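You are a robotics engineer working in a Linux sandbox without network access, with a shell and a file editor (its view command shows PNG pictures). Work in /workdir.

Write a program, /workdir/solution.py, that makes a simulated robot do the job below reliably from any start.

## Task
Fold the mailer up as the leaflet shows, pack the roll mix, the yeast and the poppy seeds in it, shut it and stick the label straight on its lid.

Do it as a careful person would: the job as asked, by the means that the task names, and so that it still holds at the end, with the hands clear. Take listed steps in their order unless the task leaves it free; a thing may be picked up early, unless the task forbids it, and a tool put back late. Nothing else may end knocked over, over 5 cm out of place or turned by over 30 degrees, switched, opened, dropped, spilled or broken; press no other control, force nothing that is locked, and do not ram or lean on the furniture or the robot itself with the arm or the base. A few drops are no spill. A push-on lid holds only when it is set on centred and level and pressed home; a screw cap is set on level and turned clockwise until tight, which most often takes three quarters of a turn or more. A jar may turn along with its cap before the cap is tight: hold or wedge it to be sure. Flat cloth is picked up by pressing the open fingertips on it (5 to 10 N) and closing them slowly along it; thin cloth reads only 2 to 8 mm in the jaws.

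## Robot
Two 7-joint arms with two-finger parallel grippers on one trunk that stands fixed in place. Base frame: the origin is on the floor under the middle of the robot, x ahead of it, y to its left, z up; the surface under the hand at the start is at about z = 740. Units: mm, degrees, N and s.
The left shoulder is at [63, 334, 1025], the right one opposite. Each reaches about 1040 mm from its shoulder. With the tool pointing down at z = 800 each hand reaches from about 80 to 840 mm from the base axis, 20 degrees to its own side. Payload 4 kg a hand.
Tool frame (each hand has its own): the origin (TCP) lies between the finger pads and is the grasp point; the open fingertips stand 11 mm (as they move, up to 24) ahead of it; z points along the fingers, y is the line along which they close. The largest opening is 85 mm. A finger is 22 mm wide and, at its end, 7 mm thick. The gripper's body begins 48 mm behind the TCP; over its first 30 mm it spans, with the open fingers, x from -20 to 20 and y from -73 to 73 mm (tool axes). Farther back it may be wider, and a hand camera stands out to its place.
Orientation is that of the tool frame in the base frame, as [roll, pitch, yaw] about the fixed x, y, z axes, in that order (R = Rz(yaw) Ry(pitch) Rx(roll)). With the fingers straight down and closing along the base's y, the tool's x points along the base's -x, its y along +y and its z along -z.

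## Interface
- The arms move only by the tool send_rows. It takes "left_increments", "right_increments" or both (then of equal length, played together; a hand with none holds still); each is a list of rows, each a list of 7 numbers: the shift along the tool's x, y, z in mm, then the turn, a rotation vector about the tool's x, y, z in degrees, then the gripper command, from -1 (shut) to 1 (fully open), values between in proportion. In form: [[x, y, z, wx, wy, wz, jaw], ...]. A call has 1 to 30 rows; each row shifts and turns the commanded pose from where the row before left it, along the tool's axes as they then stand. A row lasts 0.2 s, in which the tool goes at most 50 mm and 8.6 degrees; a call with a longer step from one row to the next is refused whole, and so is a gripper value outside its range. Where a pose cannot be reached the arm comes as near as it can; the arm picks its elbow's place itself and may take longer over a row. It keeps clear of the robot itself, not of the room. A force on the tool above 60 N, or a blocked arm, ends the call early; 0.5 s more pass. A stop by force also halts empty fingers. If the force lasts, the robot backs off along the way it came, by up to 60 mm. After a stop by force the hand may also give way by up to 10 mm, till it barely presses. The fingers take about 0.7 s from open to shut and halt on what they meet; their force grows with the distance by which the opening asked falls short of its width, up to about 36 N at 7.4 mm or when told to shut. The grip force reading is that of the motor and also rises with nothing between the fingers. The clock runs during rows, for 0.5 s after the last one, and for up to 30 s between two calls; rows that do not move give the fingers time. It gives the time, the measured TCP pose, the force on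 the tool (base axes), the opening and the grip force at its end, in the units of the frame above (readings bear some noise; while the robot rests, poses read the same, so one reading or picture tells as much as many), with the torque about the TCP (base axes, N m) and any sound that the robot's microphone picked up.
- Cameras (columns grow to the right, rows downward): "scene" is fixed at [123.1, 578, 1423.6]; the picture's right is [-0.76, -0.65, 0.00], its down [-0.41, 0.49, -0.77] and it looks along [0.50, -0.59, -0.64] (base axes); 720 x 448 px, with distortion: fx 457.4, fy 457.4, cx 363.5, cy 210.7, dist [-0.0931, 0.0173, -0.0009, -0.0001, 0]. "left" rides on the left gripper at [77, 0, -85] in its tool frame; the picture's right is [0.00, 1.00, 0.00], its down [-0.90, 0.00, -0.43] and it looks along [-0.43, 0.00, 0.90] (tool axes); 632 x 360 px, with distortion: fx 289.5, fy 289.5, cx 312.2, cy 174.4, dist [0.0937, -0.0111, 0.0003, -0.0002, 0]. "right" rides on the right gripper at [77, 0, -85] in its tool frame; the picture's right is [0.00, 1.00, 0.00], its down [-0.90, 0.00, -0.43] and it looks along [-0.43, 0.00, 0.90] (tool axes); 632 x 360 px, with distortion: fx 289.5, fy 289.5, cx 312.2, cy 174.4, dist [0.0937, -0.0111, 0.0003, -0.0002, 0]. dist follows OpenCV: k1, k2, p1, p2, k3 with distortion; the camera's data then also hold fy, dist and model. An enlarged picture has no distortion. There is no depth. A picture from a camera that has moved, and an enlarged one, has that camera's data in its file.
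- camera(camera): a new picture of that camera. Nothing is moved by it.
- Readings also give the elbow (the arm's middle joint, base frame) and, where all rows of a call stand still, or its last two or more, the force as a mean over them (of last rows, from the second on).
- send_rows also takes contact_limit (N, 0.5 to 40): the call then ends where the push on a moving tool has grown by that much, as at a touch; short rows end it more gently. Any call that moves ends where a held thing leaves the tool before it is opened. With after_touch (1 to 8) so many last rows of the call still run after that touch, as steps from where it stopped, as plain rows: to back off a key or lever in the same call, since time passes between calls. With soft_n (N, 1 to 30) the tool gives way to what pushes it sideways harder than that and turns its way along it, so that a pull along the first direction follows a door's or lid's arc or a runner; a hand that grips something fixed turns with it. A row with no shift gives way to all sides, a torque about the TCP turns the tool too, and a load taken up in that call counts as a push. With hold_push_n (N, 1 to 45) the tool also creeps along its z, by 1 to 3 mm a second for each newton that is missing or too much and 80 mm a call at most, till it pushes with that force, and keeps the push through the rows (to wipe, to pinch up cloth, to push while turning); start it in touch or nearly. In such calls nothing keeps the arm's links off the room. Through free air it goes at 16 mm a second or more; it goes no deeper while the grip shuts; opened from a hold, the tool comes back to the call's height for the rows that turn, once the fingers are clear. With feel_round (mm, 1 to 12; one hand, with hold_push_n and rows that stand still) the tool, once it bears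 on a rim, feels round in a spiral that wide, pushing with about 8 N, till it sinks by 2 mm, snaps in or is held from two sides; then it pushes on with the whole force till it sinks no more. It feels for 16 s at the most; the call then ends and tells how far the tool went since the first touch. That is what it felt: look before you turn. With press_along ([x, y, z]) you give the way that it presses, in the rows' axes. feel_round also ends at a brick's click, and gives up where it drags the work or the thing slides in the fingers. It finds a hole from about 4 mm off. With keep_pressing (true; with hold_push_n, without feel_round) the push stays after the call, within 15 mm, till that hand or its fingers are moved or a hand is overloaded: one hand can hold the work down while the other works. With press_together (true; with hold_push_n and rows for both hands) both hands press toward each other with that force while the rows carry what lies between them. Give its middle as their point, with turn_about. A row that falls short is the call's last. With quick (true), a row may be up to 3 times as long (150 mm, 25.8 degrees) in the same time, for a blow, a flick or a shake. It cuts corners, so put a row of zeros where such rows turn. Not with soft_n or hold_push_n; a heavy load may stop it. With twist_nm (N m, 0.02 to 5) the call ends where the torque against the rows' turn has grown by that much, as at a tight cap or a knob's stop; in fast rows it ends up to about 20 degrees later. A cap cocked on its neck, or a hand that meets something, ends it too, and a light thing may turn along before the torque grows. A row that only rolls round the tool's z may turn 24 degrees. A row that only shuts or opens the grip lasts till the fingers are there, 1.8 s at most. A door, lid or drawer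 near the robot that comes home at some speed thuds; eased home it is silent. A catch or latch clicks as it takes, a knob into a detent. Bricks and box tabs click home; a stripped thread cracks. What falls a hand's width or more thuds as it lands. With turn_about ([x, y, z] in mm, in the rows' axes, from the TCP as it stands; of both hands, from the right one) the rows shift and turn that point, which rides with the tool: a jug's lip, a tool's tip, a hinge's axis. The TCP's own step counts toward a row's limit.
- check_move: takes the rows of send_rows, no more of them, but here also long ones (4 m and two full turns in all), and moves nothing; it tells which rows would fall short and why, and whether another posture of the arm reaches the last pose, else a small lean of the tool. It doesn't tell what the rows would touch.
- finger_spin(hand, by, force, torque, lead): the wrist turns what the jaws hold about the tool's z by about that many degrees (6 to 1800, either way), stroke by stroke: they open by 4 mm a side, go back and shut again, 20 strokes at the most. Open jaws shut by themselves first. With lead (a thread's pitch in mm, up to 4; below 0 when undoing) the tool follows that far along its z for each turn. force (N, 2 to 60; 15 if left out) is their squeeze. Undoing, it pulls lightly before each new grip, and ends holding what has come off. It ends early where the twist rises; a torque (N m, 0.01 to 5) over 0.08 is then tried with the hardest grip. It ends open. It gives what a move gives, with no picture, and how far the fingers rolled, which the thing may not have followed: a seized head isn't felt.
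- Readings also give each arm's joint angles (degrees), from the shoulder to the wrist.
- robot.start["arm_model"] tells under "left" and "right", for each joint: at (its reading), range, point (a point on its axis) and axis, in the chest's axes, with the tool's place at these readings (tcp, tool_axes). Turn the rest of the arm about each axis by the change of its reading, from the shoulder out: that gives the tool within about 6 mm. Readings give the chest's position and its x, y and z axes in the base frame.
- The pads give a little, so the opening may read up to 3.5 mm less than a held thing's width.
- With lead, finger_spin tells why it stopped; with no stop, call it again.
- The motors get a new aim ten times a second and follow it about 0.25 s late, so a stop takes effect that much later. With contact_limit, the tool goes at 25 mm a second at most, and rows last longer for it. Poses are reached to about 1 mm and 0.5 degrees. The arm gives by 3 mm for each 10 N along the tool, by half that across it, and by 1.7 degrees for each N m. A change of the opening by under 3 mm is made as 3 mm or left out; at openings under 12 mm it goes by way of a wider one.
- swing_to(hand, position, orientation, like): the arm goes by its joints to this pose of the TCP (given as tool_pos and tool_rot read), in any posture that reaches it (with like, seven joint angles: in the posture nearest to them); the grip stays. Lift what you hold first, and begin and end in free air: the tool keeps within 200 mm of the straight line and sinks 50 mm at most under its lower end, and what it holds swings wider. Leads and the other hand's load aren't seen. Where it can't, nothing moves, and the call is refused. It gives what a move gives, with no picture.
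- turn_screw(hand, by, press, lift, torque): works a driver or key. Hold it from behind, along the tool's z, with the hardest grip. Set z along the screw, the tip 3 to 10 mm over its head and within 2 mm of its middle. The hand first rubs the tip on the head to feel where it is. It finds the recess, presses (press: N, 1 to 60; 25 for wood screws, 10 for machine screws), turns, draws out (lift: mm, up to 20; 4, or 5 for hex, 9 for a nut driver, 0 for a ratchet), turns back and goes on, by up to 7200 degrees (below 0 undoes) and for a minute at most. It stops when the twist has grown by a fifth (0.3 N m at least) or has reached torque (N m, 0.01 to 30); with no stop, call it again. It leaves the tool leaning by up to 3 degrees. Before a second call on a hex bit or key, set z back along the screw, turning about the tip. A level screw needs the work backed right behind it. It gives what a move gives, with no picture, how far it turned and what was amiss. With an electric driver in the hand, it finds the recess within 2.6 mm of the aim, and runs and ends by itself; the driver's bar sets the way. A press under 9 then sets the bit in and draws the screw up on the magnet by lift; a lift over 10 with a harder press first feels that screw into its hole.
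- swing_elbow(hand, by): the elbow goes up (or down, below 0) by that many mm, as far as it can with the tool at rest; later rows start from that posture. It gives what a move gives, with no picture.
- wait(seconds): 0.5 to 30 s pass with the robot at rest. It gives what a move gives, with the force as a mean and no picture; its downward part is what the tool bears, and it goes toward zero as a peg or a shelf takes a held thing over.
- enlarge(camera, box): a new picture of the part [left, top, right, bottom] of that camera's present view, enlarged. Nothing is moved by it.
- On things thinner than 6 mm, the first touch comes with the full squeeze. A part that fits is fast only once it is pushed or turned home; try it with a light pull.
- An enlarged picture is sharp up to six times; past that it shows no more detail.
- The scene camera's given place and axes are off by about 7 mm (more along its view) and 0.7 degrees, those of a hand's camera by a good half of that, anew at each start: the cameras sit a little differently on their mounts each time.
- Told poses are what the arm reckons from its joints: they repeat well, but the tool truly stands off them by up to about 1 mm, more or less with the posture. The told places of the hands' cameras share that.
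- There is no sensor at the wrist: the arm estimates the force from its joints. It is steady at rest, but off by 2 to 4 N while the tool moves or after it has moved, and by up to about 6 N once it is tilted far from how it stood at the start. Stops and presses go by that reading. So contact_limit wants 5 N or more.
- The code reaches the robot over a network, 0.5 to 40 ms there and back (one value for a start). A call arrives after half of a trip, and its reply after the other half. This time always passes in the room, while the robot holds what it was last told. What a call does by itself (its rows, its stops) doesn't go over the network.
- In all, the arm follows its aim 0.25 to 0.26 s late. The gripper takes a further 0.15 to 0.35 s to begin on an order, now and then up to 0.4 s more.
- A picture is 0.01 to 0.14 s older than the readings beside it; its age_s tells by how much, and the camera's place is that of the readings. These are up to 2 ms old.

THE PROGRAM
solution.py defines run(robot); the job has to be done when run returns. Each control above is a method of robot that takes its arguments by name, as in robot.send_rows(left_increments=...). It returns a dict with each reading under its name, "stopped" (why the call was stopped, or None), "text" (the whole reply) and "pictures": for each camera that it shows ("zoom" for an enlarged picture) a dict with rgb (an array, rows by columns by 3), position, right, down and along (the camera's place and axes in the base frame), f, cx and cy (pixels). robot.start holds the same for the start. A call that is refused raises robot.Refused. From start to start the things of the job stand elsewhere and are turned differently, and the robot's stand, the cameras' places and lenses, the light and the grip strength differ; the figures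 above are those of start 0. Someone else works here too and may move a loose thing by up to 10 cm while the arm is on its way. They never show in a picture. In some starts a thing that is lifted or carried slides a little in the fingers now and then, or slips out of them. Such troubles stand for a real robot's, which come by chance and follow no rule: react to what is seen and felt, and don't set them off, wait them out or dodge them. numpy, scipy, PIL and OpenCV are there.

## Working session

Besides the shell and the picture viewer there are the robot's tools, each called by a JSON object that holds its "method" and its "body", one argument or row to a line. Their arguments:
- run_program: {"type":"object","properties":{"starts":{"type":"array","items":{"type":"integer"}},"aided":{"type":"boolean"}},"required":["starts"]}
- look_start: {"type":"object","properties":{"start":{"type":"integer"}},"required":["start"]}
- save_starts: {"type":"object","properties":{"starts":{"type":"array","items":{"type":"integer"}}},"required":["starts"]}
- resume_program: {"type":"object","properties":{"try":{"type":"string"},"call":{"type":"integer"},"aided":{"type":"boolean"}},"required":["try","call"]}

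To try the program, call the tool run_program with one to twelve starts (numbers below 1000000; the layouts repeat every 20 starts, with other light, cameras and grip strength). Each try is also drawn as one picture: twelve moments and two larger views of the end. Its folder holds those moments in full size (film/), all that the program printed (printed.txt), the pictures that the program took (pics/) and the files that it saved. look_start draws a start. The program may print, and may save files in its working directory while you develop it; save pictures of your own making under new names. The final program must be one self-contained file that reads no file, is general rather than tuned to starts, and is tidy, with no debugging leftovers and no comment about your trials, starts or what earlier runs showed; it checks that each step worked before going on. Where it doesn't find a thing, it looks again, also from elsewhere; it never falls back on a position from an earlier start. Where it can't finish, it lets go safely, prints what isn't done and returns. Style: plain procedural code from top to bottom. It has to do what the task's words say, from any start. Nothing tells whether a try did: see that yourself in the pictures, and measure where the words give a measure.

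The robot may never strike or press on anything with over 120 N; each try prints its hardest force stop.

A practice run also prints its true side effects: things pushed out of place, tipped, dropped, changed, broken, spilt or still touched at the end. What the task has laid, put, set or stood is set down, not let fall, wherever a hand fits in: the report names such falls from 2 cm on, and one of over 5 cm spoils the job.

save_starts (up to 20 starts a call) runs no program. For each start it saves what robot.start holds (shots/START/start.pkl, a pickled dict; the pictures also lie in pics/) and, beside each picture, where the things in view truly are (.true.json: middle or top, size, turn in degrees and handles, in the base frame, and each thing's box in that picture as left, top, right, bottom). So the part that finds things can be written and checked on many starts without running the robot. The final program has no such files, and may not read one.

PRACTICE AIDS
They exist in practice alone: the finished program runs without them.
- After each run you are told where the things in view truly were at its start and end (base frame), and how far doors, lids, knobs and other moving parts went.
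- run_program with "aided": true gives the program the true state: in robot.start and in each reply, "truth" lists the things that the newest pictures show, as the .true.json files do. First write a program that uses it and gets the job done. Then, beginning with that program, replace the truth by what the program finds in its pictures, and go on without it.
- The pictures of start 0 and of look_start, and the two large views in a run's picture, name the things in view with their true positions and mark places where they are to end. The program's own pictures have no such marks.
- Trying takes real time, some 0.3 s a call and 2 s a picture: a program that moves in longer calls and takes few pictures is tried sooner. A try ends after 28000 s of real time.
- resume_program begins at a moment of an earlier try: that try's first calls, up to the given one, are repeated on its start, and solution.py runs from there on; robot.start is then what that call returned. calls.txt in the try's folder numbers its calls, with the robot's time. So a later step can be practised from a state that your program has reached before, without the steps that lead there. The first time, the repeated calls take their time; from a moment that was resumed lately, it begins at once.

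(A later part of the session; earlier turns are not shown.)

```bash
cd /workdir; cat dev/fold.py dev/pack.py
```

```text
# ---------------------------------------------------------------- folding

def hold(s, point, axes, width=0, newtons=40):
    """Hold the card down with the fingertips of one hand."""
    low = 6 + 11 * abs(axes[2, 0]) + (7 + width / 2) * abs(axes[2, 1])
    state['jaw'][s] = width
    for _ in range(3):
        down = at(point, axes, width)
        move(s, above(down, 140))
        if move(s, above(down, low), contact_limit=12):
            return press_down(newtons, s)
        rise(260, s)
        view(s)
    raise Failed('something is in the way of the hand that is to hold the mailer')


def lift_flap(s, hinge, inward, camera, length, preloads):
    """Raise a flat flap by the friction of a pad on its edge, while the other hand holds the blank, and pinch it upright."""
    hinge, inward = np.asarray(hinge, float), np.asarray(inward, float)

    def pad(out, height, width=85):
        return at(hinge - inward * out + Z * height, stance(camera, *(-2.5 * inward[:2])), width, pad=inward)

    for preload in preloads:
        state['jaw'][s] = 85
        move(s, pad(length + 10, 90), pad(length + 10, 15))
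        move(s, pad(length + 8, -1.5), step=8)
        move(s, pad(length - 4, -1.5), step=4)
        short = (state['aim'][s][0] - measured(s)[0]) @ state['frame'] @ inward - 4
        move_in_frame(-s, -inward * preload * 0.6, step=4)
        move(s, pad(length + short - preload, -1.5), step=4)
        note('preload', preload, f'short {short:.1f}', push(s))  # DEV
        move(s, *[pad(short + (length - preload) * cos(a), (length - preload * 0.6) * sin(a) - 1 + min(a / 5, 3))
                  for a in range(6, 67, 6)], step=8)
        raised = push(s) @ unit(inward - Z) > 4
        log('flap')  # DEV
        move(s, pad(length + 14, 56), step=15)
        move_in_frame(-s, inward * preload * 0.6, step=4)
        if not raised:
            move(s, (to_world([150 * s, 0, 265]), state['aim'][s][1]))
            look(s)
            continue
        state['jaw'][s] = 36
        move(s, pad(length + 14, 56, 36))
        stay(0.4)
        move(s, *[pad(out, height, 36) for out, height in
                  ((length + 14, 14), (length - 10, 14), (length - 22, 22), (length - 35, 29), (10, 31))], step=10)
        state['jaw'][s] = 0
        stay(0.4)
        move(s, at(hinge + Z * 30, stance(camera)), step=4)
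        stay(0.8)
        log(f'pinched {opening(s)}')  # DEV
        if opening(s) > 1.4:
            return
        rise(100, s)
    raise Failed('a flap does not come up')


def lift_front_wall():
    holding = stance(X, 25, 0)
    park(-1)
    prepare(1, 0, at([35, 15, 0], holding))
    hold(1, [35, 15, 0], holding, newtons=42)
    prepare(-1, 85, at([-28, -80, 0], stance(-X)))
    lift_flap(-1, [-28, -59, 0], Y, -X, 57, (14, 15, 16, 17, 17))


def break_back_crease():
    """With the back wall held flat, tip the base up by the pinched front wall."""
    def tipped(angle):
        lean = angle / 3
        return at([-28, 59 - 118 * cos(angle) + 30 * sin(lean), 118 * sin(angle) + 30 * cos(lean)], stance(-X, 0, lean))

    rise(100, 1)
    hold(1, [35, 100, 0], stance(X, 25, 0))
    move(-1, *[tipped(a) for a in range(6, 61, 6)], step=14)
    stay(8)
    move(-1, *[tipped(a) for a in range(54, 29, -6)], step=14)
    rise(150, 1)
    move(-1, *[tipped(a) for a in range(24, -1, -6)], step=14)
    hold(1, [190, 0, 0], stance(X, 8, 0), 85)
    set_jaw(-1, 30)
    rise(150, -1)
    expect(12, {'front': 48, 'back': 26})
    expect(3, {'lid': 0, 'tuck': 0})


def press_over(s, pressing):
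    """Press a wall far over and keep it there, making up for the arm's give, until its crease has set."""
    beyond = 0
    for angle in [140, 144, 148, 151, 154] + [155] * 6:
        position, axes = pressing(angle)
        onward = unit(pressing(angle + 1)[0] - position)
        move(s, (position + onward * beyond, axes), step=5)
        stay(0.4)
        beyond = np.clip(beyond + 0.8 * (position - measured(s)[0]) @ onward, 0, 16)
    log(f'over {beyond:.1f}')  # DEV


def crease_back_wall():
    def behind(angle, r=48, lean=10, u=-30):
        axes, normal = stance(Y, -lean, 0), vec(0, -sin(angle), cos(angle))
        x, y, z = axes.T @ normal
        gap = 1.5 + 11 * abs(x) + 7 * abs(y) + max(0, -z * 28)
        return at(vec(u, 59 + r * cos(angle), 1.5 + r * sin(angle)) - normal * gap, axes)

    def over():
        return [behind(a, 188, 45, -62) for a in range(20, 131, 10)] + [behind(134, 140, 35, -62), behind(136, 90, 20, -45), behind(137)]

    prepare(-1, 0, behind(20, 188, 45, -110), *over()[::2])
    move(-1, above(behind(20, 188, 45, -130), 130), behind(20, 188, 45, -110), *over(), step=25)
    press_over(-1, behind)
    move(-1, *over()[:4:-1], behind(70, 188, 45, -170), step=25)
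    expect(10, {'back': 82})


def crease_front_wall():
    axes = stance(-X)

    def face(angle, r=44):
        return at([-28, -59 - r * cos(angle) - 1.5 * sin(angle), 1.5 + r * sin(angle) - 1.5 * cos(angle)], axes, lead=Y)

    prepare(-1, 0, face(75), face(135))
    over = [at([-28, -105, 22], axes, lead=Y)] + [face(a) for a in range(75, 136, 15)]
    move(-1, at([-28, -130, 120], axes), at([-28, -130, 22], axes))
    move(-1, *over, step=12)
    press_over(-1, face)
    move(-1, *over[:0:-1], at([-28, -100, 44], axes), step=12)
    rise(150, -1)
    expect(10, {'front': 82})


def fold_ears(s):
    """Wipe the two ears of one side round their creases, well past square, since they spring back."""
    def wiper(end, angle, clear=0):
        dodge = np.interp(angle, [40, 100], [0, 1]) * (end > 0)
        axes = stance(vec(s * cos(60 * dodge), -sin(60 * dodge), 0), (30 - 10 * dodge) * s, np.interp(angle, [0, 50], [0, -14]) * (end > 0))
        along, outward = vec(s * cos(angle), -end * sin(angle), 0), vec(s * sin(angle), end * cos(angle), 0)
        x, y, _ = axes.T @ outward
        radius, height = np.interp(angle, [0, 60], [46, 42]), np.interp(angle, [60, 100], [30, 22])
        return at(vec(95 * s, 60 * end, height) + along * radius + outward * (1.5 + 11 * abs(x) + 8 * abs(y) + clear), axes)

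    prepare(s, 0, wiper(1, -45), wiper(1, 125), wiper(-1, 125))
    leaning = stance(X * s, 30 * s, 0)
    for end, ear in ((1, ' back ear'), (-1, ' front ear')):
        move(s, at([165 * s, 6 + 119 * end, 160], leaning), at([125 * s, 6 + 119 * end, 30], leaning))
        move(s, *[wiper(end, a) for a in range(-35, 126, 10)], step=10)
        log('ear', HANDS[s], 'scene')  # DEV
        stay(6)
        move(s, *[wiper(end, a) for a in range(120, 49, -10)], step=14)
        move(s, wiper(end, 40, 10), at([170 * s, 50 * end, 50], leaning), at([180 * s, 50 * end, 160], leaning))
        expect(20, {HANDS[s] + ear: 70})
    view(s)


def left_ears():
    fold_ears(-1)


def right_ears():
    hold(-1, [-45, 0, 0], stance(-X, -15, 0))
    rise(150, 1)
    fold_ears(1)


def raise_side_wall(s):
    """Lift the side's outer strip, pinch it and draw the whole side upright by it."""
    axes = stance(-Y)

    def drawn(angle):
        return at([s * (98 + 62 * cos(angle)), 0, 30 + 59 * sin(angle)], axes)

    prepare(s, 85, at([220 * s, 0, 0], axes), drawn(90), at([95 * s, 30, 12], stance(-Y, 0, -40)))
    lift_flap(s, [160 * s, 0, 0], -X * s, -Y, 58.3, (10, 13, 15, 15))
    move(s, *[drawn(a) for a in range(12, 93, 10)], step=12)
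    stay(5)
    set_jaw(s, 30)
    rise(160, s)
    log('free', HANDS[s], 'scene')  # DEV


def nudge_walls(s):
    """Push the front wall and the lid upright, so that the ears stand low enough for the side to roll over them."""
    axes = stance(-Y)
    state['jaw'][s] = 0
    move(s, at([65 * s, -105, 160], axes), at([65 * s, -105, 45], axes))
    move(s, at([65 * s, -55, 45], axes, lead=Y), step=10)
    move(s, at([65 * s, -95, 45], axes), at([65 * s, -95, 120], axes), at([60 * s, -10, 255], axes),
         at([55 * s, 140, 255], axes), at([55 * s, 140, 200], axes))
    move(s, at([55 * s, 44, 200], axes, lead=-Y), step=15)
    move(s, at([55 * s, 100, 200], axes), at([55 * s, 100, 255], axes), at([150 * s, 0, 255], axes))
    log('nudged', HANDS[s], 'scene')  # DEV


def roll_side_wall(s):
    """Roll the inner wall over with one finger while the other one comes down outside the outer wall."""
    axes = stance(-Y)
    state['jaw'][s] = 48
    move(s, at([175 * s, 0, 150], axes, 48, pad=X * s), at([175 * s, 0, 92], axes, 48, pad=X * s))
    move(s, *[at([u * s, 0, z], axes, 48, pad=X * s) for u, z in ((125, 96), (95, 96), (75, 88), (64, 76), (58, 64), (56, 54))], step=10)
    log('roll', HANDS[s], 'scene')  # DEV
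    for gap, height in ((42, 45), (34, 37), (24, 30), (14, 27)):
        state['jaw'][s] = gap
        move(s, at([102 * s, 0, height], axes, gap, pad=-X * s), step=3)
    log(f'gap {opening(s)}', HANDS[s], 'scene')  # DEV


def click_side_wall(s):
    """Lean the hand along the wall, which the jaws guide, until its palm presses the wall's top and the tabs snap into their slots."""
    axes = stance(-Y, 0, -40)
    move(s, at([95 * s, 30, 22], axes), step=8, angle=6)
    before, free = state['clicks'], force(s)
    for gap in (9, 8, 9.5, 6.5):
        set_jaw(s, gap)
        for height in (15, 10, 6, 2, -2, -6):
            move(s, at([95 * s, 30, height], axes), step=2.5)
            if (force(s) - free)[2] > (26 if state['clicks'] >= before + 2 else 36):
                break
        log(f'down {gap} {height} {opening(s)}', HANDS[s], 'scene')  # DEV
        if state['clicks'] >= before + 2:
            break
        state['jaw'][s] = 14
        move(s, at([95 * s, 30, 17], axes), step=5)
    else:
        raise Failed('the tabs of a side wall do not snap into their slots')
    state['jaw'][s] = 24
    move(s, at([95 * s, 30, 20], axes), step=5)
    move(s, at([95 * s, 0, 110], stance(-Y, 0, -20)))
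    side = HANDS[s]
    expect(0, {side + ' outer wall': 90, side + ' wall top': 90, side + ' inner wall': 90, side + ' front ear': 90, side + ' back ear': 90})
    expect(3, {'front': 88, 'back': 88})
    log('up', HANDS[s], 'scene')  # DEV


def right_wall():
    raise_side_wall(1)


def right_roll():
    nudge_walls(1)
    roll_side_wall(1)
    click_side_wall(1)


def left_wall():
    holding = stance(X, 15, 0)
    prepare(1, 0, at([45, 0, 0], holding))
    rise(150, -1)
    park(-1)
    way = left_side_place(mailer_pose()) - mailer_pose()
    hold(1, [45, 0, 0], holding, newtons=12)
    shift(1, way * 1.12, step=10)
    set_mailer(*(mailer_pose() + way))
    rise(10, 1)
    press_down(40, 1)
    raise_side_wall(-1)


def left_roll():
    roll_side_wall(-1)
    click_side_wall(-1)
    rise(150, 1)


# ---------------------------------------------------------------- packing

# Each pack's size, the width that the jaws close on, and its place in the mailer.
PACKS = {'roll mix': ((100, 52, 32), 52, (-25, 2)), 'yeast': ((60, 40, 20), 60, (22, 26)), 'poppy seeds': ((60, 40, 20), 60, (22, -22))}
PITCH = 15


def pack_shape(name):
    return box_shape(*PACKS[name][0])


def find_pack(name, pictures, allowed=True):
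    return find(pictures, name, pack_shape(name), range(-90, 90, 6), allowed)


def in_reach(s, pose):
    """The pose, drawn toward the shoulder if the arm is too short for it."""
    position, axes = pose
    span = position - 309.5 * axes[:, 2] - vec(60, -330 * s, 1025)
    level = np.hypot(*span[:2])
    return position - span * [1, 1, 0] * max(0, 1 - np.sqrt(700 ** 2 - span[2] ** 2) / level), axes


def seek_pack(name):
    """Look for a pack where it last lay, then all over the table."""
    axes = upright(state['aim'][-1][1])
    places = [state['packs'][name]] + [to_world([u, v, 0]) for u, v in ((-260, 0), (-260, 200), (-440, 200), (-440, 0), (-100, -40))]
    rise(250, -1)
    for place in places:
        if place is not None:
            move(-1, in_reach(-1, (vec(*place[:2], state['table'] + 290), axes)))
            place = find_pack(name, [photograph(-1)], state['bare'] & (GRID[0] > state['edge']))
        if place is not None:
            state['packs'][name] = place
            return place
    raise Failed(f'the {name} is not found')


def pack_grip(name, middle, heading, lift=0):
    """The hand's pose on a pack that lies on the table, with its camera toward a heading."""
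    size, width, _ = PACKS[name]
    axes = turn(Z, heading) @ stance(X, PITCH, 0)
    return vec(*middle[:2], state['table'] + size[2] - 12 + lift) - axes @ spot(axes, width), axes


def grip_heading(name, place, route):
    """Of the headings at which the jaws fit a pack, the one that best suits the arm and keeps the camera clear."""
    size, width, _ = PACKS[name]
    home = mailer_pose()[2] - 90
    free = state['bare'] > footprint(mailer_shape({name: angle for name, (angle, _) in state['creases'].items()})[[3, 7, 13]], mailer_pose())
    room = clearance(free if state['creases'] else state['bare'])

    def worth(heading):
        camera = on_grid(vec(*place[:2], 0) + turn(Z, heading) @ vec(110, 0, 0))
        margin = best_swivel(-1, [pack_grip(name, place, heading)] + route(place, heading))[1]
        return min(margin, 12) + min(sample(room, camera[None, None])[0, 0], 45) / 4 - abs(heading - home) / 40

    return max(home + wrap(place[2] + 90 * (width == size[0]) - home, 180) + vec(-180, 0, 180), key=worth)


def holds_pack(name):
    return opening(-1) > PACKS[name][1] - 1.8


def carry_pack(name, route):
    """Pick a pack up and carry it along a route; returns whether it has arrived."""
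    width = PACKS[name][1]
    place = seek_pack(name)
    heading = grip_heading(name, place, route)
    turn_hand(-1, width + 18, pack_grip(name, place, heading), *route(place, heading))
    move(-1, in_reach(-1, pack_grip(name, place, heading, 220)), in_reach(-1, pack_grip(name, place, heading, 75)))
    closer = find_pack(name, [photograph(-1)], np.hypot(GRID[0] - place[0], GRID[1] - place[1]) < 20)
    where('hover', name, 'left')  # DEV
    if closer is None or abs(wrap(closer[2] - place[2], 180)) > 15:
        return False
    place, heading = closer, heading + wrap(closer[2] - place[2], 180)
    move(-1, pack_grip(name, place, heading, 35))
    if not move(-1, pack_grip(name, place, heading), contact_limit=8):
        return False
    set_jaw(-1, width - 3)
    note('grip', name, heading, opening(-1), state['reply']['left_grip_force'])  # DEV
    if (holds_pack(name) and move(-1, pack_grip(name, place, heading, 10), step=5, carrying=True)
            and move(-1, *route(place, heading), step=30, carrying=True) and holds_pack(name)):
        return True
    where('lost', name, 'left', 'scene')  # DEV
    state['packs'][name] = vec(*measured(-1)[0][:2], 0)
    set_jaw(-1, 85)
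    return False


def set_down(name, lift):
    """Lower a pack that is so high over its place until it stands, and let go of it."""
    start = state['aim'][-1]
    move(-1, above(start, -lift - 1), step=5, contact_limit=6, carrying=True)
    log('laid')  # DEV
    set_jaw(-1, PACKS[name][1] + 6)


def set_aside(name, taken):
    """Move a pack to the nearest free place outside an area."""
    def route(place, heading):
        room = clearance(state['bare'] > (taken | packs_footprint(15, name) | (GRID[0] < max(state['edge'], 250))))
        worth = 10 * np.minimum(room, np.hypot(*PACKS[name][0][:2]) / 2 + 14) - np.hypot(GRID[0] - place[0], GRID[1] - place[1])
        best = (worth - 3 * np.maximum(np.hypot(GRID[0] - 60, GRID[1] - 330) - 580, 0)).argmax()
        state['aside'] = vec(GRID[0].flat[best], GRID[1].flat[best], place[2])
        return [pack_grip(name, middle, heading, 40) for middle in (place, state['aside'])]

    for _ in range(4):
        if carry_pack(name, route):
            set_down(name, 40)
            state['packs'][name] = state['aside']
            rise(150, -1)
            return
    raise Failed(f'the {name} cannot be moved out of the way')


def put_in(name):
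    u, v = PACKS[name][2]

    def route(place, heading):
        home, lies = mailer_pose()[2] - 90, to_mailer(vec(*place[:2], 0))
        aside, beside, laid = (to_world(point) for point in ([min(lies[0], -235), lies[1], 0], [-235, v, 0], [u, v, 0]))
        return ([pack_grip(name, place, heading, 40), pack_grip(name, aside, heading, 40)]
                + [pack_grip(name, aside + (beside - aside) * k, heading + (home - heading) * k, 40) for k in np.linspace(0.2, 1, 5)]
                + [pack_grip(name, to_world([-150, v, 0]), home, 74), pack_grip(name, laid, home, 74)])

    for _ in range(5):
        if carry_pack(name, route):
            break
    else:
        raise Failed(f'the {name} cannot be picked up')
    photograph(-1)  # DEV
    where('held', name, 'left')  # DEV
    look(1)
    set_down(name, 71)
    rise(60, -1)
    if name == 'roll mix':
        axes = stance(-Y, 0, -PITCH)
        state['jaw'][-1] = 0
        move(-1, at([22, 2, 60], axes))
        move(-1, at([22, 2, 16], axes), at([-14.5, 2, 16], axes), at([0, 2, 16], axes), step=10)
    rise(150, -1)
    photograph(-1)  # DEV
    where('packed', name, 'left')  # DEV
    move_in_frame(-1, -X * 200)
    look(1)


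def pack_all():
    park(-1)
    prepare(1, 62, at([93, -16, 64], stance(X, 20, 0)))
    move(1, (to_world([215, -20, 265]), state['aim'][1][1]))
    for name in PACKS:
        put_in(name)
```

```bash
cd /workdir; cat dev/shut.py dev/label.py; cat dev/offline.py
```

```text
# ---------------------------------------------------------------- shutting

def steady(s):
    """Hold the tray down by the top of a side wall, outside the lid's way."""
    def down():
        return at([93 * s, -16, 63.8], stance(X * s, 20 * s, 0), 62, lead=-X * s)

    prepare(s, 62, down())
    move(s, above(down(), 130), above(down(), 6))
    press_down(30, s)


def fold_wing(s):
    """Wipe a wing of the upright lid round its crease and squeeze it against the lid."""
    axes = stance(X * s, 55 * s, 0)

    def pad(u, v, z=112, width=42):
        return at([u * s, v, z], axes, width, pad=Y, lead=-X * s)

    prepare(s, 42, pad(126, 78), pad(56, 33))
    move(s, pad(190, 78, 180), pad(160, 78))
    move(s, *[pad(87 + 40 * cos(a) + 1.5 * sin(a), 66 - 40 * sin(a) + 1.5 * cos(a)) for a in range(-15, 91, 15)], step=10)
    move(s, pad(75, 28), pad(64, 32.5), pad(56, 33), step=8)
    state['jaw'][s] = 13
    move(s, pad(56, 47.5, width=13), step=5)
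    stay(8)
    log(f'squeezed {opening(s)}', HANDS[s], 'scene')  # DEV
    set_jaw(s, 42)
    move(s, pad(64, 32.5), pad(75, 28), pad(100, 26), pad(150, 26, 170), step=14)
    expect(20, {HANDS[s] + ' wing': 90})
    move(s, pad(170, 0, 220))
    view(s)


def crease_tuck():
    """Pinch the tuck flap and bend it forward, but not so far that it loses its spring."""
    def pinch(angle, u=52):
        tuck, lid = angle * 7 / 8, -angle / 8
        return at([u, 59 - 114.7 * sin(lid) - 28 * sin(tuck), 59.7 + 114.7 * cos(lid) + 28 * cos(tuck)],
                  turn(X, tuck) @ stance(X, 78, 0))

    state['jaw'][1] = 36
    move(1, above(pinch(0, 160), 40), pinch(0, 130))
    move(1, pinch(0), step=20)
    set_jaw(1, 0)
    log(f'tuck pinched {opening(1)}')  # DEV
    if opening(1) < 1.4:
        raise Failed('the tuck flap is not between the fingers')
    move(1, *[pinch(a) for a in range(8, 73, 8)], step=10)
    stay(6)
    move(1, *[pinch(a) for a in range(64, 39, -8)], step=10)
    set_jaw(1, 24)
    move(1, pinch(40, 150), step=20)
    expect(12, {'tuck': 39})
    expect(5, {'lid': 0})
    view(1)


def shut_lid():
    """One finger brings the lid down while the other one pushes the tuck flap in behind the front wall."""
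    axes = stance(X, 0, -18)

    def on_lid(angle, out):
        return at([0, 59 - out * sin(angle) + 1.5 * cos(angle), 59.7 + out * cos(angle) + 1.5 * sin(angle)], axes, 76, pad=-Y)

    def front(v, z, width=76):
        return at([0, v, z], axes, width, pad=Y)

    state['jaw'][1] = 76
    move(1, at([150, 60, 260], axes), above(on_lid(-14, 110), 90))
    move(1, on_lid(-14, 110), *[on_lid(a, np.interp(a, [0, 30, 72], [110, 100, 88])) for a in range(0, 73, 8)], step=14)
    log('lid down', 'right', 'scene', snap=True)  # DEV
    for v in (-98, -78, -68, -58, -48):
        move(1, front(v, 64.5), step=5)
        log(f'in{v}', 'right')  # DEV
    for width in (68, 60, 50):
        state['jaw'][1] = width
        move(1, front(-48, 64.5, width), step=2)
        log(f'w{width}', 'right')  # DEV
    move(1, front(-72, 64.5, 50), front(-74, 52, 50), step=5)
    move(1, front(-74, 42, 50), step=3)
    log('home', 'right', 'scene')  # DEV
    stay(8)
    rise(120, 1)
    rise(150, -1)
    expect(8, {'lid': 88})
    expect(0, {'tuck': 90, 'left wing': 90, 'right wing': 90})
    park(-1)
    view(1)
    log('alone', 'right', 'scene', snap=True)  # DEV


def left_wing():
    park(-1)
    steady(1)
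    fold_wing(-1)


def right_wing():
    rise(190, 1)
    park(1)
    steady(-1)
    fold_wing(1)


# ---------------------------------------------------------------- the label

LABEL = box_shape(95, 95, 75, 74.5)
LABEL_CORNER = vec(30, -41, 0)
LABEL_PLACE = vec(22, 2, 61.5)


def find_label(pictures, allowed=True):
    """The label's place on its feeder, whose front is the side toward the robot."""
    return find(pictures, 'label', LABEL, range(-135, -45, 5), allowed)


def seek_label():
    axes = upright(state['aim'][1][1])
    for place in [state['feeder']] + [vec(x, y) for x, y in ((500, -250), (680, -250), (680, -430), (500, -430))]:
        if place is not None:
            move(1, in_reach(1, (vec(*place[:2], state['table'] + 290), axes)))
            place = find_label([photograph(1)])
        if place is not None:
            state['feeder'] = place
            return place
    raise Failed('the label is not found')


def label_grip(heading, pitch=6):
    """Tool axes in the label's frame for a level pinch that comes from its front right."""
    z = vec(0, cos(pitch), -sin(pitch))
    return turn(Z, heading) @ np.column_stack([X, np.cross(z, X), z])


def on_feeder(place, heading, back=0, up=0):
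    axes = turn(Z, place[2]) @ label_grip(heading)
    return placed(LABEL_CORNER + Z * (74 + up), place) - axes @ (spot(axes) + Z * back), axes


def push_box(s, toward, distance):
    """Push the shut box across the table with the tips of the open fingers."""
    axes, half = stance(-toward, *(-8 * toward[:2])), abs(toward @ vec(99.5, 60.5, 0))

    def pose(gone, height):
        return at(toward * (gone - half) + Z * height, axes, 85, lead=toward)

    park(-s)
    prepare(s, 85, pose(-25, 25), pose(distance, 25))
    move(s, pose(-25, 130), pose(-25, 25))
    move(s, pose(distance, 25), step=15)
    move(s, pose(distance - 15, 25), pose(distance - 15, 130))
    set_mailer(*to_world(toward * distance)[:2], mailer_pose()[2])
    view(s)


def make_room_for_label():
    """The level hand needs the box well ahead of the robot and clear of the feeder."""
    place = seek_label()
    left = place[1] + 400 - state['origin'][1]
    if left > 10:
        push_box(1, -X, left)
    if state['origin'][0] < 550:
        push_box(-1, Y, 560 - state['origin'][0])


def take_label():
    park(-1)
    place = seek_label()

    def margin(heading):
        poses = [on_feeder(place, heading, 50, 150), on_feeder(place, heading, 50), on_feeder(place, heading),
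                 at(LABEL_PLACE + LABEL_CORNER, label_grip(heading, 16)), at(LABEL_PLACE + LABEL_CORNER + Z * 100, label_grip(heading))]
        wrist = min((position - 309.5 * axes[:, 2])[0] for position, axes in poses)
        return min(best_swivel(1, poses)[1], (wrist - 140) / 4, 12) - abs(heading - 65) / 10

    heading = state['heading'] = max(range(35, 100, 5), key=margin)
    note('heading', heading, margin(heading))  # DEV
    state['jaw'][1] = 26
    swing(1, on_feeder(place, heading, 50, 150), on_feeder(place, heading), at(LABEL_PLACE + LABEL_CORNER, label_grip(heading, 16)))
    move(1, on_feeder(place, heading, 50, -4))
    photograph(1)  # DEV
    move(1, on_feeder(place, heading), step=10)
    set_jaw(1, 0)
    note('label pinched', opening(1))  # DEV
    move(1, on_feeder(place, heading, 0, 90), step=5)
    photograph(1)  # DEV
    where('lifted', 'label', 'right', 'scene')  # DEV


def lay_label():
    heading = state['heading']

    def held(u, v, z, pitch=6):
        return at(LABEL_PLACE + LABEL_CORNER + [u, v, z], label_grip(heading, pitch))

    watch = at([-70, 0, 110], stance(X, -50, 0))
    turn_hand(-1, 0, watch, at(LABEL_PLACE, stance(X, -20, 0)))
    move(-1, above(watch, 100), watch)
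    move(1, held(-7, 7, 100), step=15, angle=4)
    stay(1)
    photograph(1), photograph(-1)  # DEV
    where('hang', 'label', 'left')  # DEV
    move(1, held(-7, 7, 60), step=6)
    photograph(1), photograph(-1)  # DEV
    where('hang60', 'label', 'left')  # DEV
    move(1, *[held(*step) for step in ((-7, 7, 45), (-5, 4, 35, 9), (-3, 2, 25, 12), (-2, 0, 15, 15), (-2, -1, 10, 16))], step=3)
    photograph(-1)  # DEV
    where('laid', 'label', 'left')  # DEV
    axes = stance(X, -20, 0)
    move(-1, at(LABEL_PLACE + Z * 28, axes), at(LABEL_PLACE + Z * 8, axes))
    press_down(12, -1)
    set_jaw(1, 16)
    back = -label_grip(heading, 0)[:2, 2]
    move(1, held(*back * 6, 16, 16), held(*back * 40, 16, 16), step=3)
    move(1, held(*back * 80, 120))
    rise(100, -1)
    park(1)


def press_label():
    axes = stance(X)
    move(-1, at(LABEL_PLACE + Z * 200, axes))
    photograph(-1)  # DEV
    where('before', 'label', 'left')  # DEV
    for u in (0, -32, 32):
        for v in (0, -32, 32):
            move(-1, at(LABEL_PLACE + [u, v, 12], axes))
            move(-1, at(LABEL_PLACE + [u, v, -12], axes), step=3, contact_limit=8)
            stay(0.6)
            note('press', tip(-1), push(-1))  # DEV
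            rise(75, -1)
    move(-1, at(LABEL_PLACE + Z * 200, axes))
    photograph(-1)  # DEV
    where('end', 'label', 'left')  # DEV
    log('end', 'left', 'scene', snap=True)  # DEV
    park(-1)
import pickle,glob,time,sys
exec(open('/workdir/dev/core.py').read()); exec(open('/workdir/dev/see.py').read()); exec(open('/workdir/dev/layouts.py').read())
np.set_printoptions(suppress=True,precision=1,linewidth=200)
def reset():
    state.update(table=740.,mount={s:np.zeros(6) for s in HANDS},card={s:vec(.22,.36) for s in HANDS})
def fake(poses,jaws):
    r={}
    for s,n in HANDS.items():
        r[n+'_tool_pos']=poses[s][0]; r[n+'_tool_rot']=Rotation.from_matrix(poses[s][1]).as_euler('xyz',degrees=True); r[n+'_gripper_width']=jaws[s]
    state['reply']=r
def survey052(n):
    V=pickle.load(open(f'/workdir/runs/052_start{n}/views.pkl','rb')); out=[]
    for i in range(0,6,2):
        fake({v[1]:v[4] for v in V[i:i+2]},{1:85,-1:85}); out+=[develop(v[1],v[2]) for v in V[i:i+2]]
    return out
def startpics(n):
    S=pickle.load(open(f'/workdir/shots/{n}/start.pkl','rb')); state['reply']=S
    return [develop(s,S['pictures'][h]) for s,h in HANDS.items()]
def overlay(p,solids,thing=None,k=1):
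    im=p['rgb'].copy() if thing is None else np.dstack([likeness(p,thing)*255]*3)*.6+p['rgb']*.4
    im=im*(.5+.5*p['seen'][...,None]); im=cv2.resize(np.clip(im,0,255).astype('u1'),None,fx=k,fy=k,interpolation=cv2.INTER_CUBIC)
    if solids is not None:
        m=draw((project(p,solids)+.5)*k-.5,im.shape[:2]); im[(m>0)&(cv2.erode(m,np.ones((3,3)))==0)]=(0,255,0)
    return im
def show(ims,cols,w=None):
    if w: ims=[cv2.resize(i,(w,int(w*i.shape[0]/i.shape[1])),interpolation=cv2.INTER_AREA) for i in ims]
    while len(ims)%cols: ims.append(ims[0]*0)
    cv2.imwrite('/tmp/a.png',np.vstack([np.hstack(ims[i:i+cols]) for i in range(0,len(ims),cols)])[...,::-1])
```

```bash
cd /workdir; cut -c1-210 runs/053_start2/log.txt | head -230
```

```text
0 == survey
42 calibrate [369.8 -77.4 -85.3   0.4   1.6   8.1  -0.5   0.2  -0.2   2.5  -1.3  11.7  -0.3  -0.1   0. ] 0.97
42 find roll mix [644.  183.8  33. ] score 0.87 matched 0.83 doubt [0.4 0.4 0.8]
42 find yeast [664.1  74.9  72.7] score 0.94 matched 1.00 doubt [0.4 0.5 1.3]
42 find poppy seeds [576.3 281.    2.8] score 0.89 matched 0.85 doubt [0.5 0.6 1.6]
42 find label [ 629.4 -334.3  -74.1] score 0.90 matched 0.98 doubt [0.4 0.4 0.6]
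42 edge 266.0
46 == place_blank
46 goal [411. -20. -90.] pivot [472. -20.]
52 find yeast [665.3  74.4  72.5] score 0.95 matched 1.00 doubt [0.5 0.7 1.5]
73 find yeast [665.1  75.7  72.7] score 0.95 matched 0.70 doubt [0.2 0.3 0.7]
73 hover yeast true [664.0, 74.0, 750.0] 73.0 in mailer [-126.5  305.7   10. ] -22 tilt 0
78 grip yeast -197.3497762630996 59.3 7.5
85   ! ["stopped in row 9 (left hand): the force on the tool changed by as much as was asked; the commanded pose now lies on the row's line"]
85 laid R 331,3,279 f 2,-1,-0 L -363,141,7 f -0,1,0 |  | 1,-1,1 0 0
120 look p10 m=0.81 at [369. -78. -85.] err [ 1.   0.5 -0.5]
132 look p12 m=0.90 at [408. -23. -90.] err [1.  1.4 0.1]
132 == lift_front_wall
142 look p13 m=0.93 at [408. -23. -90.] err [0.  0.3 0.4]
160 look p14 m=0.94 at [409. -23. -90.] err [0.6 1.9 0.2]
167 preload 14 short 1.4 [ 2.7 15.6 -4.4]
169 flap R 39,13,7 f -1,-7,-37 L -30,-42,50 f 3,10,-6 | FW=58 | 3,3,1 -1 0
182 pinched 3.1 R 39,14,7 f -1,4,-41 L -28,-56,31 f 0,-4,2 | FW=88 | 3,3,1 -1 0
182 == break_back_crease
226 == crease_back_wall
236 look p15 m=0.96 at [410. -22. -90.] err [ 0.7  0.1 -0. ] F=53~2/52 B=26~10/25 T=0~3/?
266 over 2.3 R 188,-2,3 f -1,2,-39 L -30,18,29 f 2,3,-4 | BW=153 FW=51 LBE=-52 L=2 RBE=-52 | 0,-1,1 0 0
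272 == crease_front_wall
282 look p16 m=0.89 at [410. -22. -90.] err [ 1.1  1.3 -0.1] F=53~2/51 B=102~2/93! L=-13~3/2!
305 over 4.4 R 189,-2,3 f -0,2,-38 L -29,-25,21 f 1,6,-9 | BW=93 FW=152 LBE=-29 LFE=-43 RBE=-29 RFE=-43 | 1,2,1 -1 0
309 == left_ears
319 look p17 m=0.75 at [413. -22. -91.] err [1.3 1.4 0.2] F=91~1/90 B=94~2/93
326 ear R 189,-3,3 f 0,3,-38 L -82,17,23 f 1,0,0 | BW=92 LBE=123 LFE=-20 RFE=-20 | 1,-1,2 0 0
345 ear R 189,-3,3 f 0,2,-38 L -83,-18,22 f 1,-2,2 | FW=92 LBE=71 LFE=120 | 1,-1,2 0 0
360 look p18 m=0.94 at [413. -22. -91.] err [1.1 1.3 0.2] F=89~1/88 B=89~1/88 L=1~2/? LBE=70~19/? LFE=71~19/?
360 == right_ears
373   ! ['stopped in row 3 (right hand): LEFT']
382 look p19 m=0.74 at [412. -22. -91.] err [0.7 0.2 0.2] F=89~1/88 B=84~2/86 L=4~3/1 T=0~3/? LBE=70~20/71 LFE=71~20/69
390 ear R 83,17,23 f -1,2,1 L -47,-0,5 f 4,3,-43 | BW=87 FW=88 LFE=69 RBE=122 | 0,0,1 0 0
408 ear R 83,-17,23 f -0,-0,-1 L -47,0,5 f 4,3,-43 | BW=86 FW=91 RBE=71 RFE=122 | 0,0,1 0 0
421 look p20 m=0.94 at [413. -22. -91.] err [-0.6 -0.2  0.4] F=90~1/88 B=85~2/86 T=0~3/? LBE=70~20/71 LFE=71~20/69 RBE=61~20/71! RFE=69~19/71
421 == right_wall
437   ! ['swing 1 sw 20 margin 5']
440 look p21 m=0.92 at [413. -22. -91.] err [ 0.1 -0.   0. ] F=90~5/88 B=87~1/86 T=0~3/? LBE=70~20/71 LFE=71~20/69 RBE=71~4/71 RFE=69~20/71
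446 preload 10 short 0.1 [-18.3  -0.5  -3.4]
448 flap R 141,-0,54 f -7,2,-7 L -47,-0,5 f 11,3,-45 | FW=87 RFE=71 RIW=61 RWT=7 | -0,-0,1 0 0
460 pinched 2.7 R 162,-0,30 f -6,-1,-0 L -47,-0,5 f 3,2,-43 | RIW=73 ROW=6 RWT=11 | -0,-0,1 0 0
471 free R 96,-0,160 f 0,-1,2 L -47,0,5 f 3,2,-44 | BW=78 FW=79 L=1 RIW=25 | -0,-0,1 0 0
471 == right_roll
482 nudged R 151,-1,255 f 0,0,1 L -47,1,5 f 3,2,-42 | BW=87 FW=89 RBE=84 RFE=86 | -0,1,1 0 0
488 roll R 80,0,55 f 1,-0,-2 L -47,1,5 f 3,2,-42 | BW=86 FW=88 RBE=90 RFE=90 RIW=94 ROW=90 RWT=12 | -0,1,1 0 0
492 gap 16.8 R 91,0,30 f 7,-0,-4 L -47,1,5 f 2,2,-42 | RIW=134 RWT=29 | -0,1,1 0 0
495   ! ['stopped in row 6 (right hand): LEFT']
504 down 9 -2 10.9 R 98,30,14 f -11,4,-40 L -47,2,5 f 1,-2,-39 | RIW=109 RWT=69 | 4,0,1 1 0
512   ! ['heard: click, click']
512 down 8 -2 9.8 R 99,30,13 f -12,6,-34 L -47,2,5 f 1,-2,-40 | BW=87 RIW=100 RWT=80 | 4,0,1 1 0
515 up R 94,-0,111 f 1,-1,3 L -47,2,5 f 1,-1,-40 | RIW=94 RWT=86 | 4,0,1 1 0
515 == left_wall
538 look p22 m=0.93 at [413. -26. -90.] err [ 0.4 -0.  -0.6] F=90~1/88 B=88~2/88 T=0~3/? LBE=70~20/71 LFE=71~20/69
575 look p23 m=0.89 at [413. -26. -90.] err [ 0.5  2.1 -0.3] F=90~3/88 B=89~1/88 T=3~3/? LBE=71~20/71 LFE=70~20/69
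582 preload 10 short -1.8 [16.2  0.2 -5.7]
584 flap R 47,-0,5 f -9,1,-40 L -138,0,54 f 7,-1,-8 | LIW=63 LWT=8 | 2,-0,1 0 0
596 pinched 2.7 R 47,-0,5 f -1,1,-40 L -160,-0,30 f 3,1,-1 | LIW=73 LOW=6 LWT=11 | 2,-0,1 0 0
607 free R 47,0,5 f 1,4,-37 L -95,-0,160 f 0,-0,1 | LIW=25 L=-1 TF=1 | 2,-0,1 0 0
607 == left_roll
613 roll R 47,0,5 f 1,4,-37 L -80,-0,54 f 1,-0,-2 | LBE=90 LFE=90 LIW=96 LOW=90 LWT=12 | 2,-0,1 0 0
618 gap 16.8 R 47,0,5 f 1,4,-38 L -89,0,29 f -9,-1,-3 | LIW=133 LWT=30 | 2,-0,1 0 0
620   ! ['stopped in row 4 (left hand): LEFT']
623   ! ['stopped in row 1 (left hand): LEFT']
634   ! ['stopped in row 2 (left hand): LEFT']
635   ! ['heard: click, click']
635 down 9 -6 10.9 R 49,1,5 f -2,2,-37 L -99,30,11 f 11,8,-44 | BW=88 LWT=92 | -5,2,1 -1 0
639 up R 49,1,5 f -2,3,-39 L -96,-0,109 f 0,1,2 | LIW=89 | -5,2,1 -1 0
641 == pack_all
650 look p24 m=0.94 at [415. -20. -90.] err [ 0.5  0.4 -0.3] F=92~1/89 B=89~1/89 T=3~3/1
656 find roll mix [644.  185.5  32.8] score 0.90 matched 1.00 doubt [0.5 0.4 0.7]
666 find roll mix [643.9 185.4  33. ] score 0.76 matched 0.62 doubt [0.2 0.2 0.3]
666 hover roll mix true [643.0, 184.0, 756.0] 33.0 in mailer [-204.9  226.3   16. ] -57 tilt 0
671 grip roll mix -146.98565095334826 51.1 8.7
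678 held roll mix true [417.0, 5.0, 830.0] 0.0 in mailer [-24.6   1.4  90. ] -90 tilt 0
679 look p28 m=0.94 at [415. -20. -90.] err [ 0.9  0.5 -0.4] F=92~1/89 B=88~3/89 T=3~3/1
683 laid R 215,-19,247 f -0,-1,2 L -25,2,22 f 1,0,1 | FW=89 | 0,-1,1 0 0
692 packed roll mix true [418.0, 32.0, 759.0] 0.0 in mailer [-51.5   1.7  19. ] -90 tilt 0
694 look p30 m=0.98 at [415. -16. -90.] err [ 0.7 -0.3 -0.6] F=92~1/? B=90~1/? T=3~3/1
698 find yeast [479.9 296.7  72.5] score 0.94 matched 1.00 doubt [0.5 0.6 1.6]
705 find yeast [480.1 296.9  72.5] score 0.90 matched 0.51 doubt [0.2 0.3 0.7]
705 hover yeast true [479.0, 296.0, 750.0] 73.0 in mailer [-312.9   60.2   10. ] -16 tilt 0
710 grip yeast -197.48063331094488 59.3 8.8
716 held yeast true [441.0, -38.0, 824.0] 90.0 in mailer [21.5 25.5 84. ] 1 tilt 0
717 look p34 m=0.96 at [415. -16. -90.] err [ 1.4  0.4 -0.6] F=92~1/89 B=89~3/89 T=3~3/1
721 laid R 219,-19,247 f -0,-0,-1 L 22,26,10 f 1,-0,-0 |  | 0,-1,1 1 0
726 packed yeast true [441.0, -38.0, 753.0] 90.0 in mailer [22.1 24.8 13. ] 1 tilt 0
729 look p36 m=0.99 at [415. -16. -90.] err [ 1.  -0.1 -0.6] F=92~1/? B=90~2/89 T=3~3/1
734 find poppy seeds [575.8 280.5   2.1] score 0.93 matched 0.95 doubt [1.  0.6 1.8]
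740   ! ['swing -1 sw 20 margin 8']
744 find poppy seeds [575.2 280.    4.3] score 0.91 matched 0.50 doubt [0.4 0.3 0.9]
744 hover poppy seeds true [575.0, 279.0, 750.0] -177.0 in mailer [-296.8  155.7   10. ] -86 tilt 0
749 find poppy seeds [575.3 280.9   1.4] score 0.88 matched 0.75 doubt [0.7 0.8 2.2]
752   ! ['swing -1 sw 20 margin 8']
756 find poppy seeds [575.6 280.3   2.8] score 0.92 matched 0.52 doubt [0.3 0.3 0.9]
756 hover poppy seeds true [575.0, 279.0, 750.0] -177.0 in mailer [-296.8  155.7   10. ] -86 tilt 0
761 grip poppy seeds -87.23110654887965 59.3 9.1
765   ! ['stopped in row 14 (left hand): LEFT']
765 lost poppy seeds true [472.0, 245.0, 750.0] 129.0 in mailer [-261.7   53.1   10. ] 40 tilt 0
771 find poppy seeds [471.7 245.3 -52.2] score 0.92 matched 0.76 doubt [0.9 0.9 2.4]
774   ! ['swing -1 sw 20 margin 8']
777 find poppy seeds [472.3 245.2 -51.2] score 0.92 matched 0.51 doubt [0.3 0.3 0.7]
777 hover poppy seeds true [472.0, 245.0, 750.0] 129.0 in mailer [-261.7   53.1   10. ] 40 tilt 0
782 grip poppy seeds -141.2189896448029 59.7 8.8
788 held poppy seeds true [394.0, -38.0, 819.0] 90.0 in mailer [ 22.2 -21.8  79. ] 1 tilt 1
789 look p44 m=0.94 at [415. -16. -90.] err [ 0.7  0.  -0.5] F=92~1/89 B=89~2/89 T=3~3/?
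793   ! ["stopped in row 15 (left hand): the force on the tool changed by as much as was asked; the commanded pose now lies on the row's lin"]
793 laid R 218,-19,247 f 1,-1,1 L 22,-21,15 f 0,-1,3 |  | 0,-1,1 0 0
798 packed poppy seeds true [394.0, -38.0, 753.0] 90.0 in mailer [ 22.2 -21.6  13. ] 0 tilt 0
801 look p46 m=0.96 at [415. -16. -90.] err [ 0.8 -0.1 -0.5] F=92~1/89 B=89~2/? T=3~3/1
801 == left_wing
809 look p47 m=0.94 at [415. -16. -90.] err [ 0.4  0.6 -0.5] F=92~1/89 B=90~1/89 T=3~3/1
835 look p48 m=0.94 at [416. -15. -90.] err [ 1.1  0.7 -0.1] F=91~1/89 B=89~2/89 T=3~3/?
853 squeezed 13.7 R 106,-20,56 f 0,0,-30 L -62,54,103 f 2,-1,-0 | LLW=160 | 1,-1,1 0 0
862 look p49 m=0.97 at [416. -15. -90.] err [ 1.4  1.  -0.1] F=91~1/89 B=89~1/89 T=3~3/? LW=88~19/95
862 == right_wing
863   ! ['stopped in row 3 (right hand): LEFT']
874 look p50 m=0.97 at [415. -15. -90.] err [ 1.9  1.1 -0.6] F=91~1/89 B=90~1/89 T=3~3/1 LW=84~18/95!
888 look p51 m=0.96 at [415. -15. -90.] err [ 0.8 -0.2 -0.5] F=92~1/89 B=90~2/90 T=3~3/? LW=97~4/95
906 squeezed 11.7 R 62,54,103 f 1,0,0 L -105,-16,57 f 1,2,-29 | LLW=95 LWT=91 L=0 RLW=164 | -0,-1,2 0 0
915 look p52 m=0.98 at [415. -15. -90.] err [ 1.   0.  -0.5] F=92~1/89 B=90~1/90 T=3~3/? LW=97~4/95 RW=88~19/98!
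915 == crease_tuck
921 tuck pinched 2.7 R 52,58,202 f 0,2,-1 L -104,-16,57 f 1,2,-29 | RLW=98 TF=-0 | 0,-1,1 0 0
939 look p53 m=0.89 at [416. -15. -90.] err [ 3.2 -0.1 -1.3] F=90~1/90 B=90~0/89 T=26~5/39! LW=99~4/95 RW=98~4/98
939 == shut_lid
948 lid down R 1,-61,77 f 0,-2,-3 L -104,-21,57 f 1,2,-29 | L=68 TF=39 | -0,-3,1 1 0
949 in-98 R 1,-62,76 f -0,-3,-2 L -104,-21,57 f 1,2,-29 | L=69 | -0,-3,1 1 0
951 in-78 R 0,-46,79 f -3,8,-8 L -104,-21,57 f 1,2,-29 | L=70 TF=50 | -0,-3,1 1 0
952 in-68 R 0,-37,82 f -3,11,-13 L -104,-21,57 f 1,2,-28 | L=65 TF=63 | -0,-3,1 1 0
954 in-58 R -0,-22,86 f -2,8,-17 L -104,-21,57 f 1,2,-28 | L=58 TF=82 | -0,-3,1 1 0
956 in-48 R 0,-13,78 f 3,2,-2 L -104,-21,57 f 1,2,-29 | BW=91 L=55 TF=115 | -0,-3,1 1 0
957 w68 R 1,-17,76 f -1,1,-3 L -104,-21,57 f 1,2,-29 | L=60 TF=119 | -0,-3,1 1 0
959 w60 R 1,-20,75 f -1,1,-3 L -104,-21,57 f 1,2,-29 | L=65 TF=121 | -0,-3,1 1 0
960 w50 R 1,-25,74 f -1,2,-5 L -104,-21,57 f 1,2,-29 | L=69 TF=123 | -0,-3,1 1 0
962   ! ['stopped in row 5 (right hand): LEFT']
965 home R -0,-50,50 f 1,0,-3 L -105,-21,56 f 3,2,-32 | L=90 TF=89 | -0,-3,1 1 0
978   ! ['stopped in row 3 (left hand): LEFT']
984 look p54 m=0.99 at [416. -15. -90.] err [ 0.2 -0.7 -0.5] F=90~1/89 B=92~1/91 L=82~1/90
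984 alone R 150,0,244 f -0,1,2 L -324,-19,273 f 1,-0,0 |  | -1,-0,1 0 0
984 == make_room_for_label
988 find label [ 629.8 -334.9  -73.6] score 0.95 matched 0.99 doubt [0.3 0.3 0.5]
1001 look p56 m=0.96 at [416. -15. -90.] err [ 0.1 -1.1 -0.6] F=91~1/89 B=91~1/91 L=84~1/90
1009 look p57 m=0.98 at [416.  65. -90.] err [ 0.   0.1 -0.6] F=91~1/89 B=91~1/91 L=83~1/90
1030 look p58 m=0.99 at [416.  65. -90.] err [-0.2  2.5 -0.6] F=91~1/89 B=91~0/91 L=86~1/90
1040 look p59 m=1.00 at [560.  64. -91.] err [0.5 2.5 0.2] F=91~1/89 B=91~0/91 L=86~1/90
1040 == take_label
1045 find label [ 629.9 -334.8  -73.6] score 0.95 matched 1.00 doubt [0.3 0.3 0.4]
1045 heading 65 12.0
1058 label pinched 0.4
1064 lifted label true [627.0, -340.0, 886.0] -70.0 in mailer [405.5  72.3 146. ] 21 tilt 28
1064 == lay_label
1082 hang label true [566.0, 48.0, 884.0] -87.0 in mailer [ 18.4   5.8 144. ] 4 tilt 28
1086 hang60 label true [566.0, 48.0, 843.0] -87.0 in mailer [ 18.4   5.8 103. ] 4 tilt 28
1091 laid label true [563.0, 44.0, 811.0] -91.0 in mailer [22.4  2.8 71. ] 0 tilt 10
1106 == press_label
1109 before label true [563.0, 42.0, 799.0] -90.0 in mailer [24.4  2.8 59. ] 1 tilt 2
1113   ! ["stopped in row 8 (left hand): the force on the tool changed by as much as was asked; the commanded pose now lies on the row's line"]
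1114 press [21.9  2.8 59.2] [-0.1  1.3  0.3]
1118   ! ["stopped in row 8 (left hand): the force on the tool changed by as much as was asked; the commanded pose now lies on the row's line"]
1119 press [ 22.3 -30.   58. ] [ 0.6  0.6 -0.8]
1122   ! ["stopped in row 7 (left hand): the force on the tool changed by as much as was asked; the commanded pose now lies on the row's line"]
1124 press [22.5 33.7 60.7] [ 0.9  1.5 -1. ]
1127   ! ["stopped in row 8 (left hand): the force on the tool changed by as much as was asked; the commanded pose now lies on the row's line"]
1128 press [-10.    1.5  59.3] [ 0.4  0.7 -0.3]
1132   ! ["stopped in row 8 (left hand): the force on the tool changed by as much as was asked; the commanded pose now lies on the row's line"]
1133 press [ -9.6 -29.5  57.9] [-1.1  0.6 -1.3]
1137   ! ["stopped in row 7 (left hand): the force on the tool changed by as much as was asked; the commanded pose now lies on the row's line"]
1138 press [-10.4  34.4  60.7] [-0.2  0.7 -0.8]
1142   ! ["stopped in row 8 (left hand): the force on the tool changed by as much as was asked; the commanded pose now lies on the row's line"]
1143 press [53.9  1.2 59.3] [-0.3 -0.6 -0.5]
1147   ! ["stopped in row 8 (left hand): the force on the tool changed by as much as was asked; the commanded pose now lies on the row's line"]
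1148 press [ 53.6 -29.5  58. ] [0.8 0.1 0.1]
1152   ! ["stopped in row 7 (left hand): the force on the tool changed by as much as was asked; the commanded pose now lies on the row's line"]
1153 press [54.5 34.1 60.6] [ 0.4  0.2 -0.6]
1156 end label true [563.0, 42.0, 799.0] -90.0 in mailer [24.4  2.8 59. ] 1 tilt 2
1156 end R 310,-146,286 f 0,2,-2 L 22,2,261 f 0,0,1 | L=92 TF=88 | 2,-0,1 0 0
```

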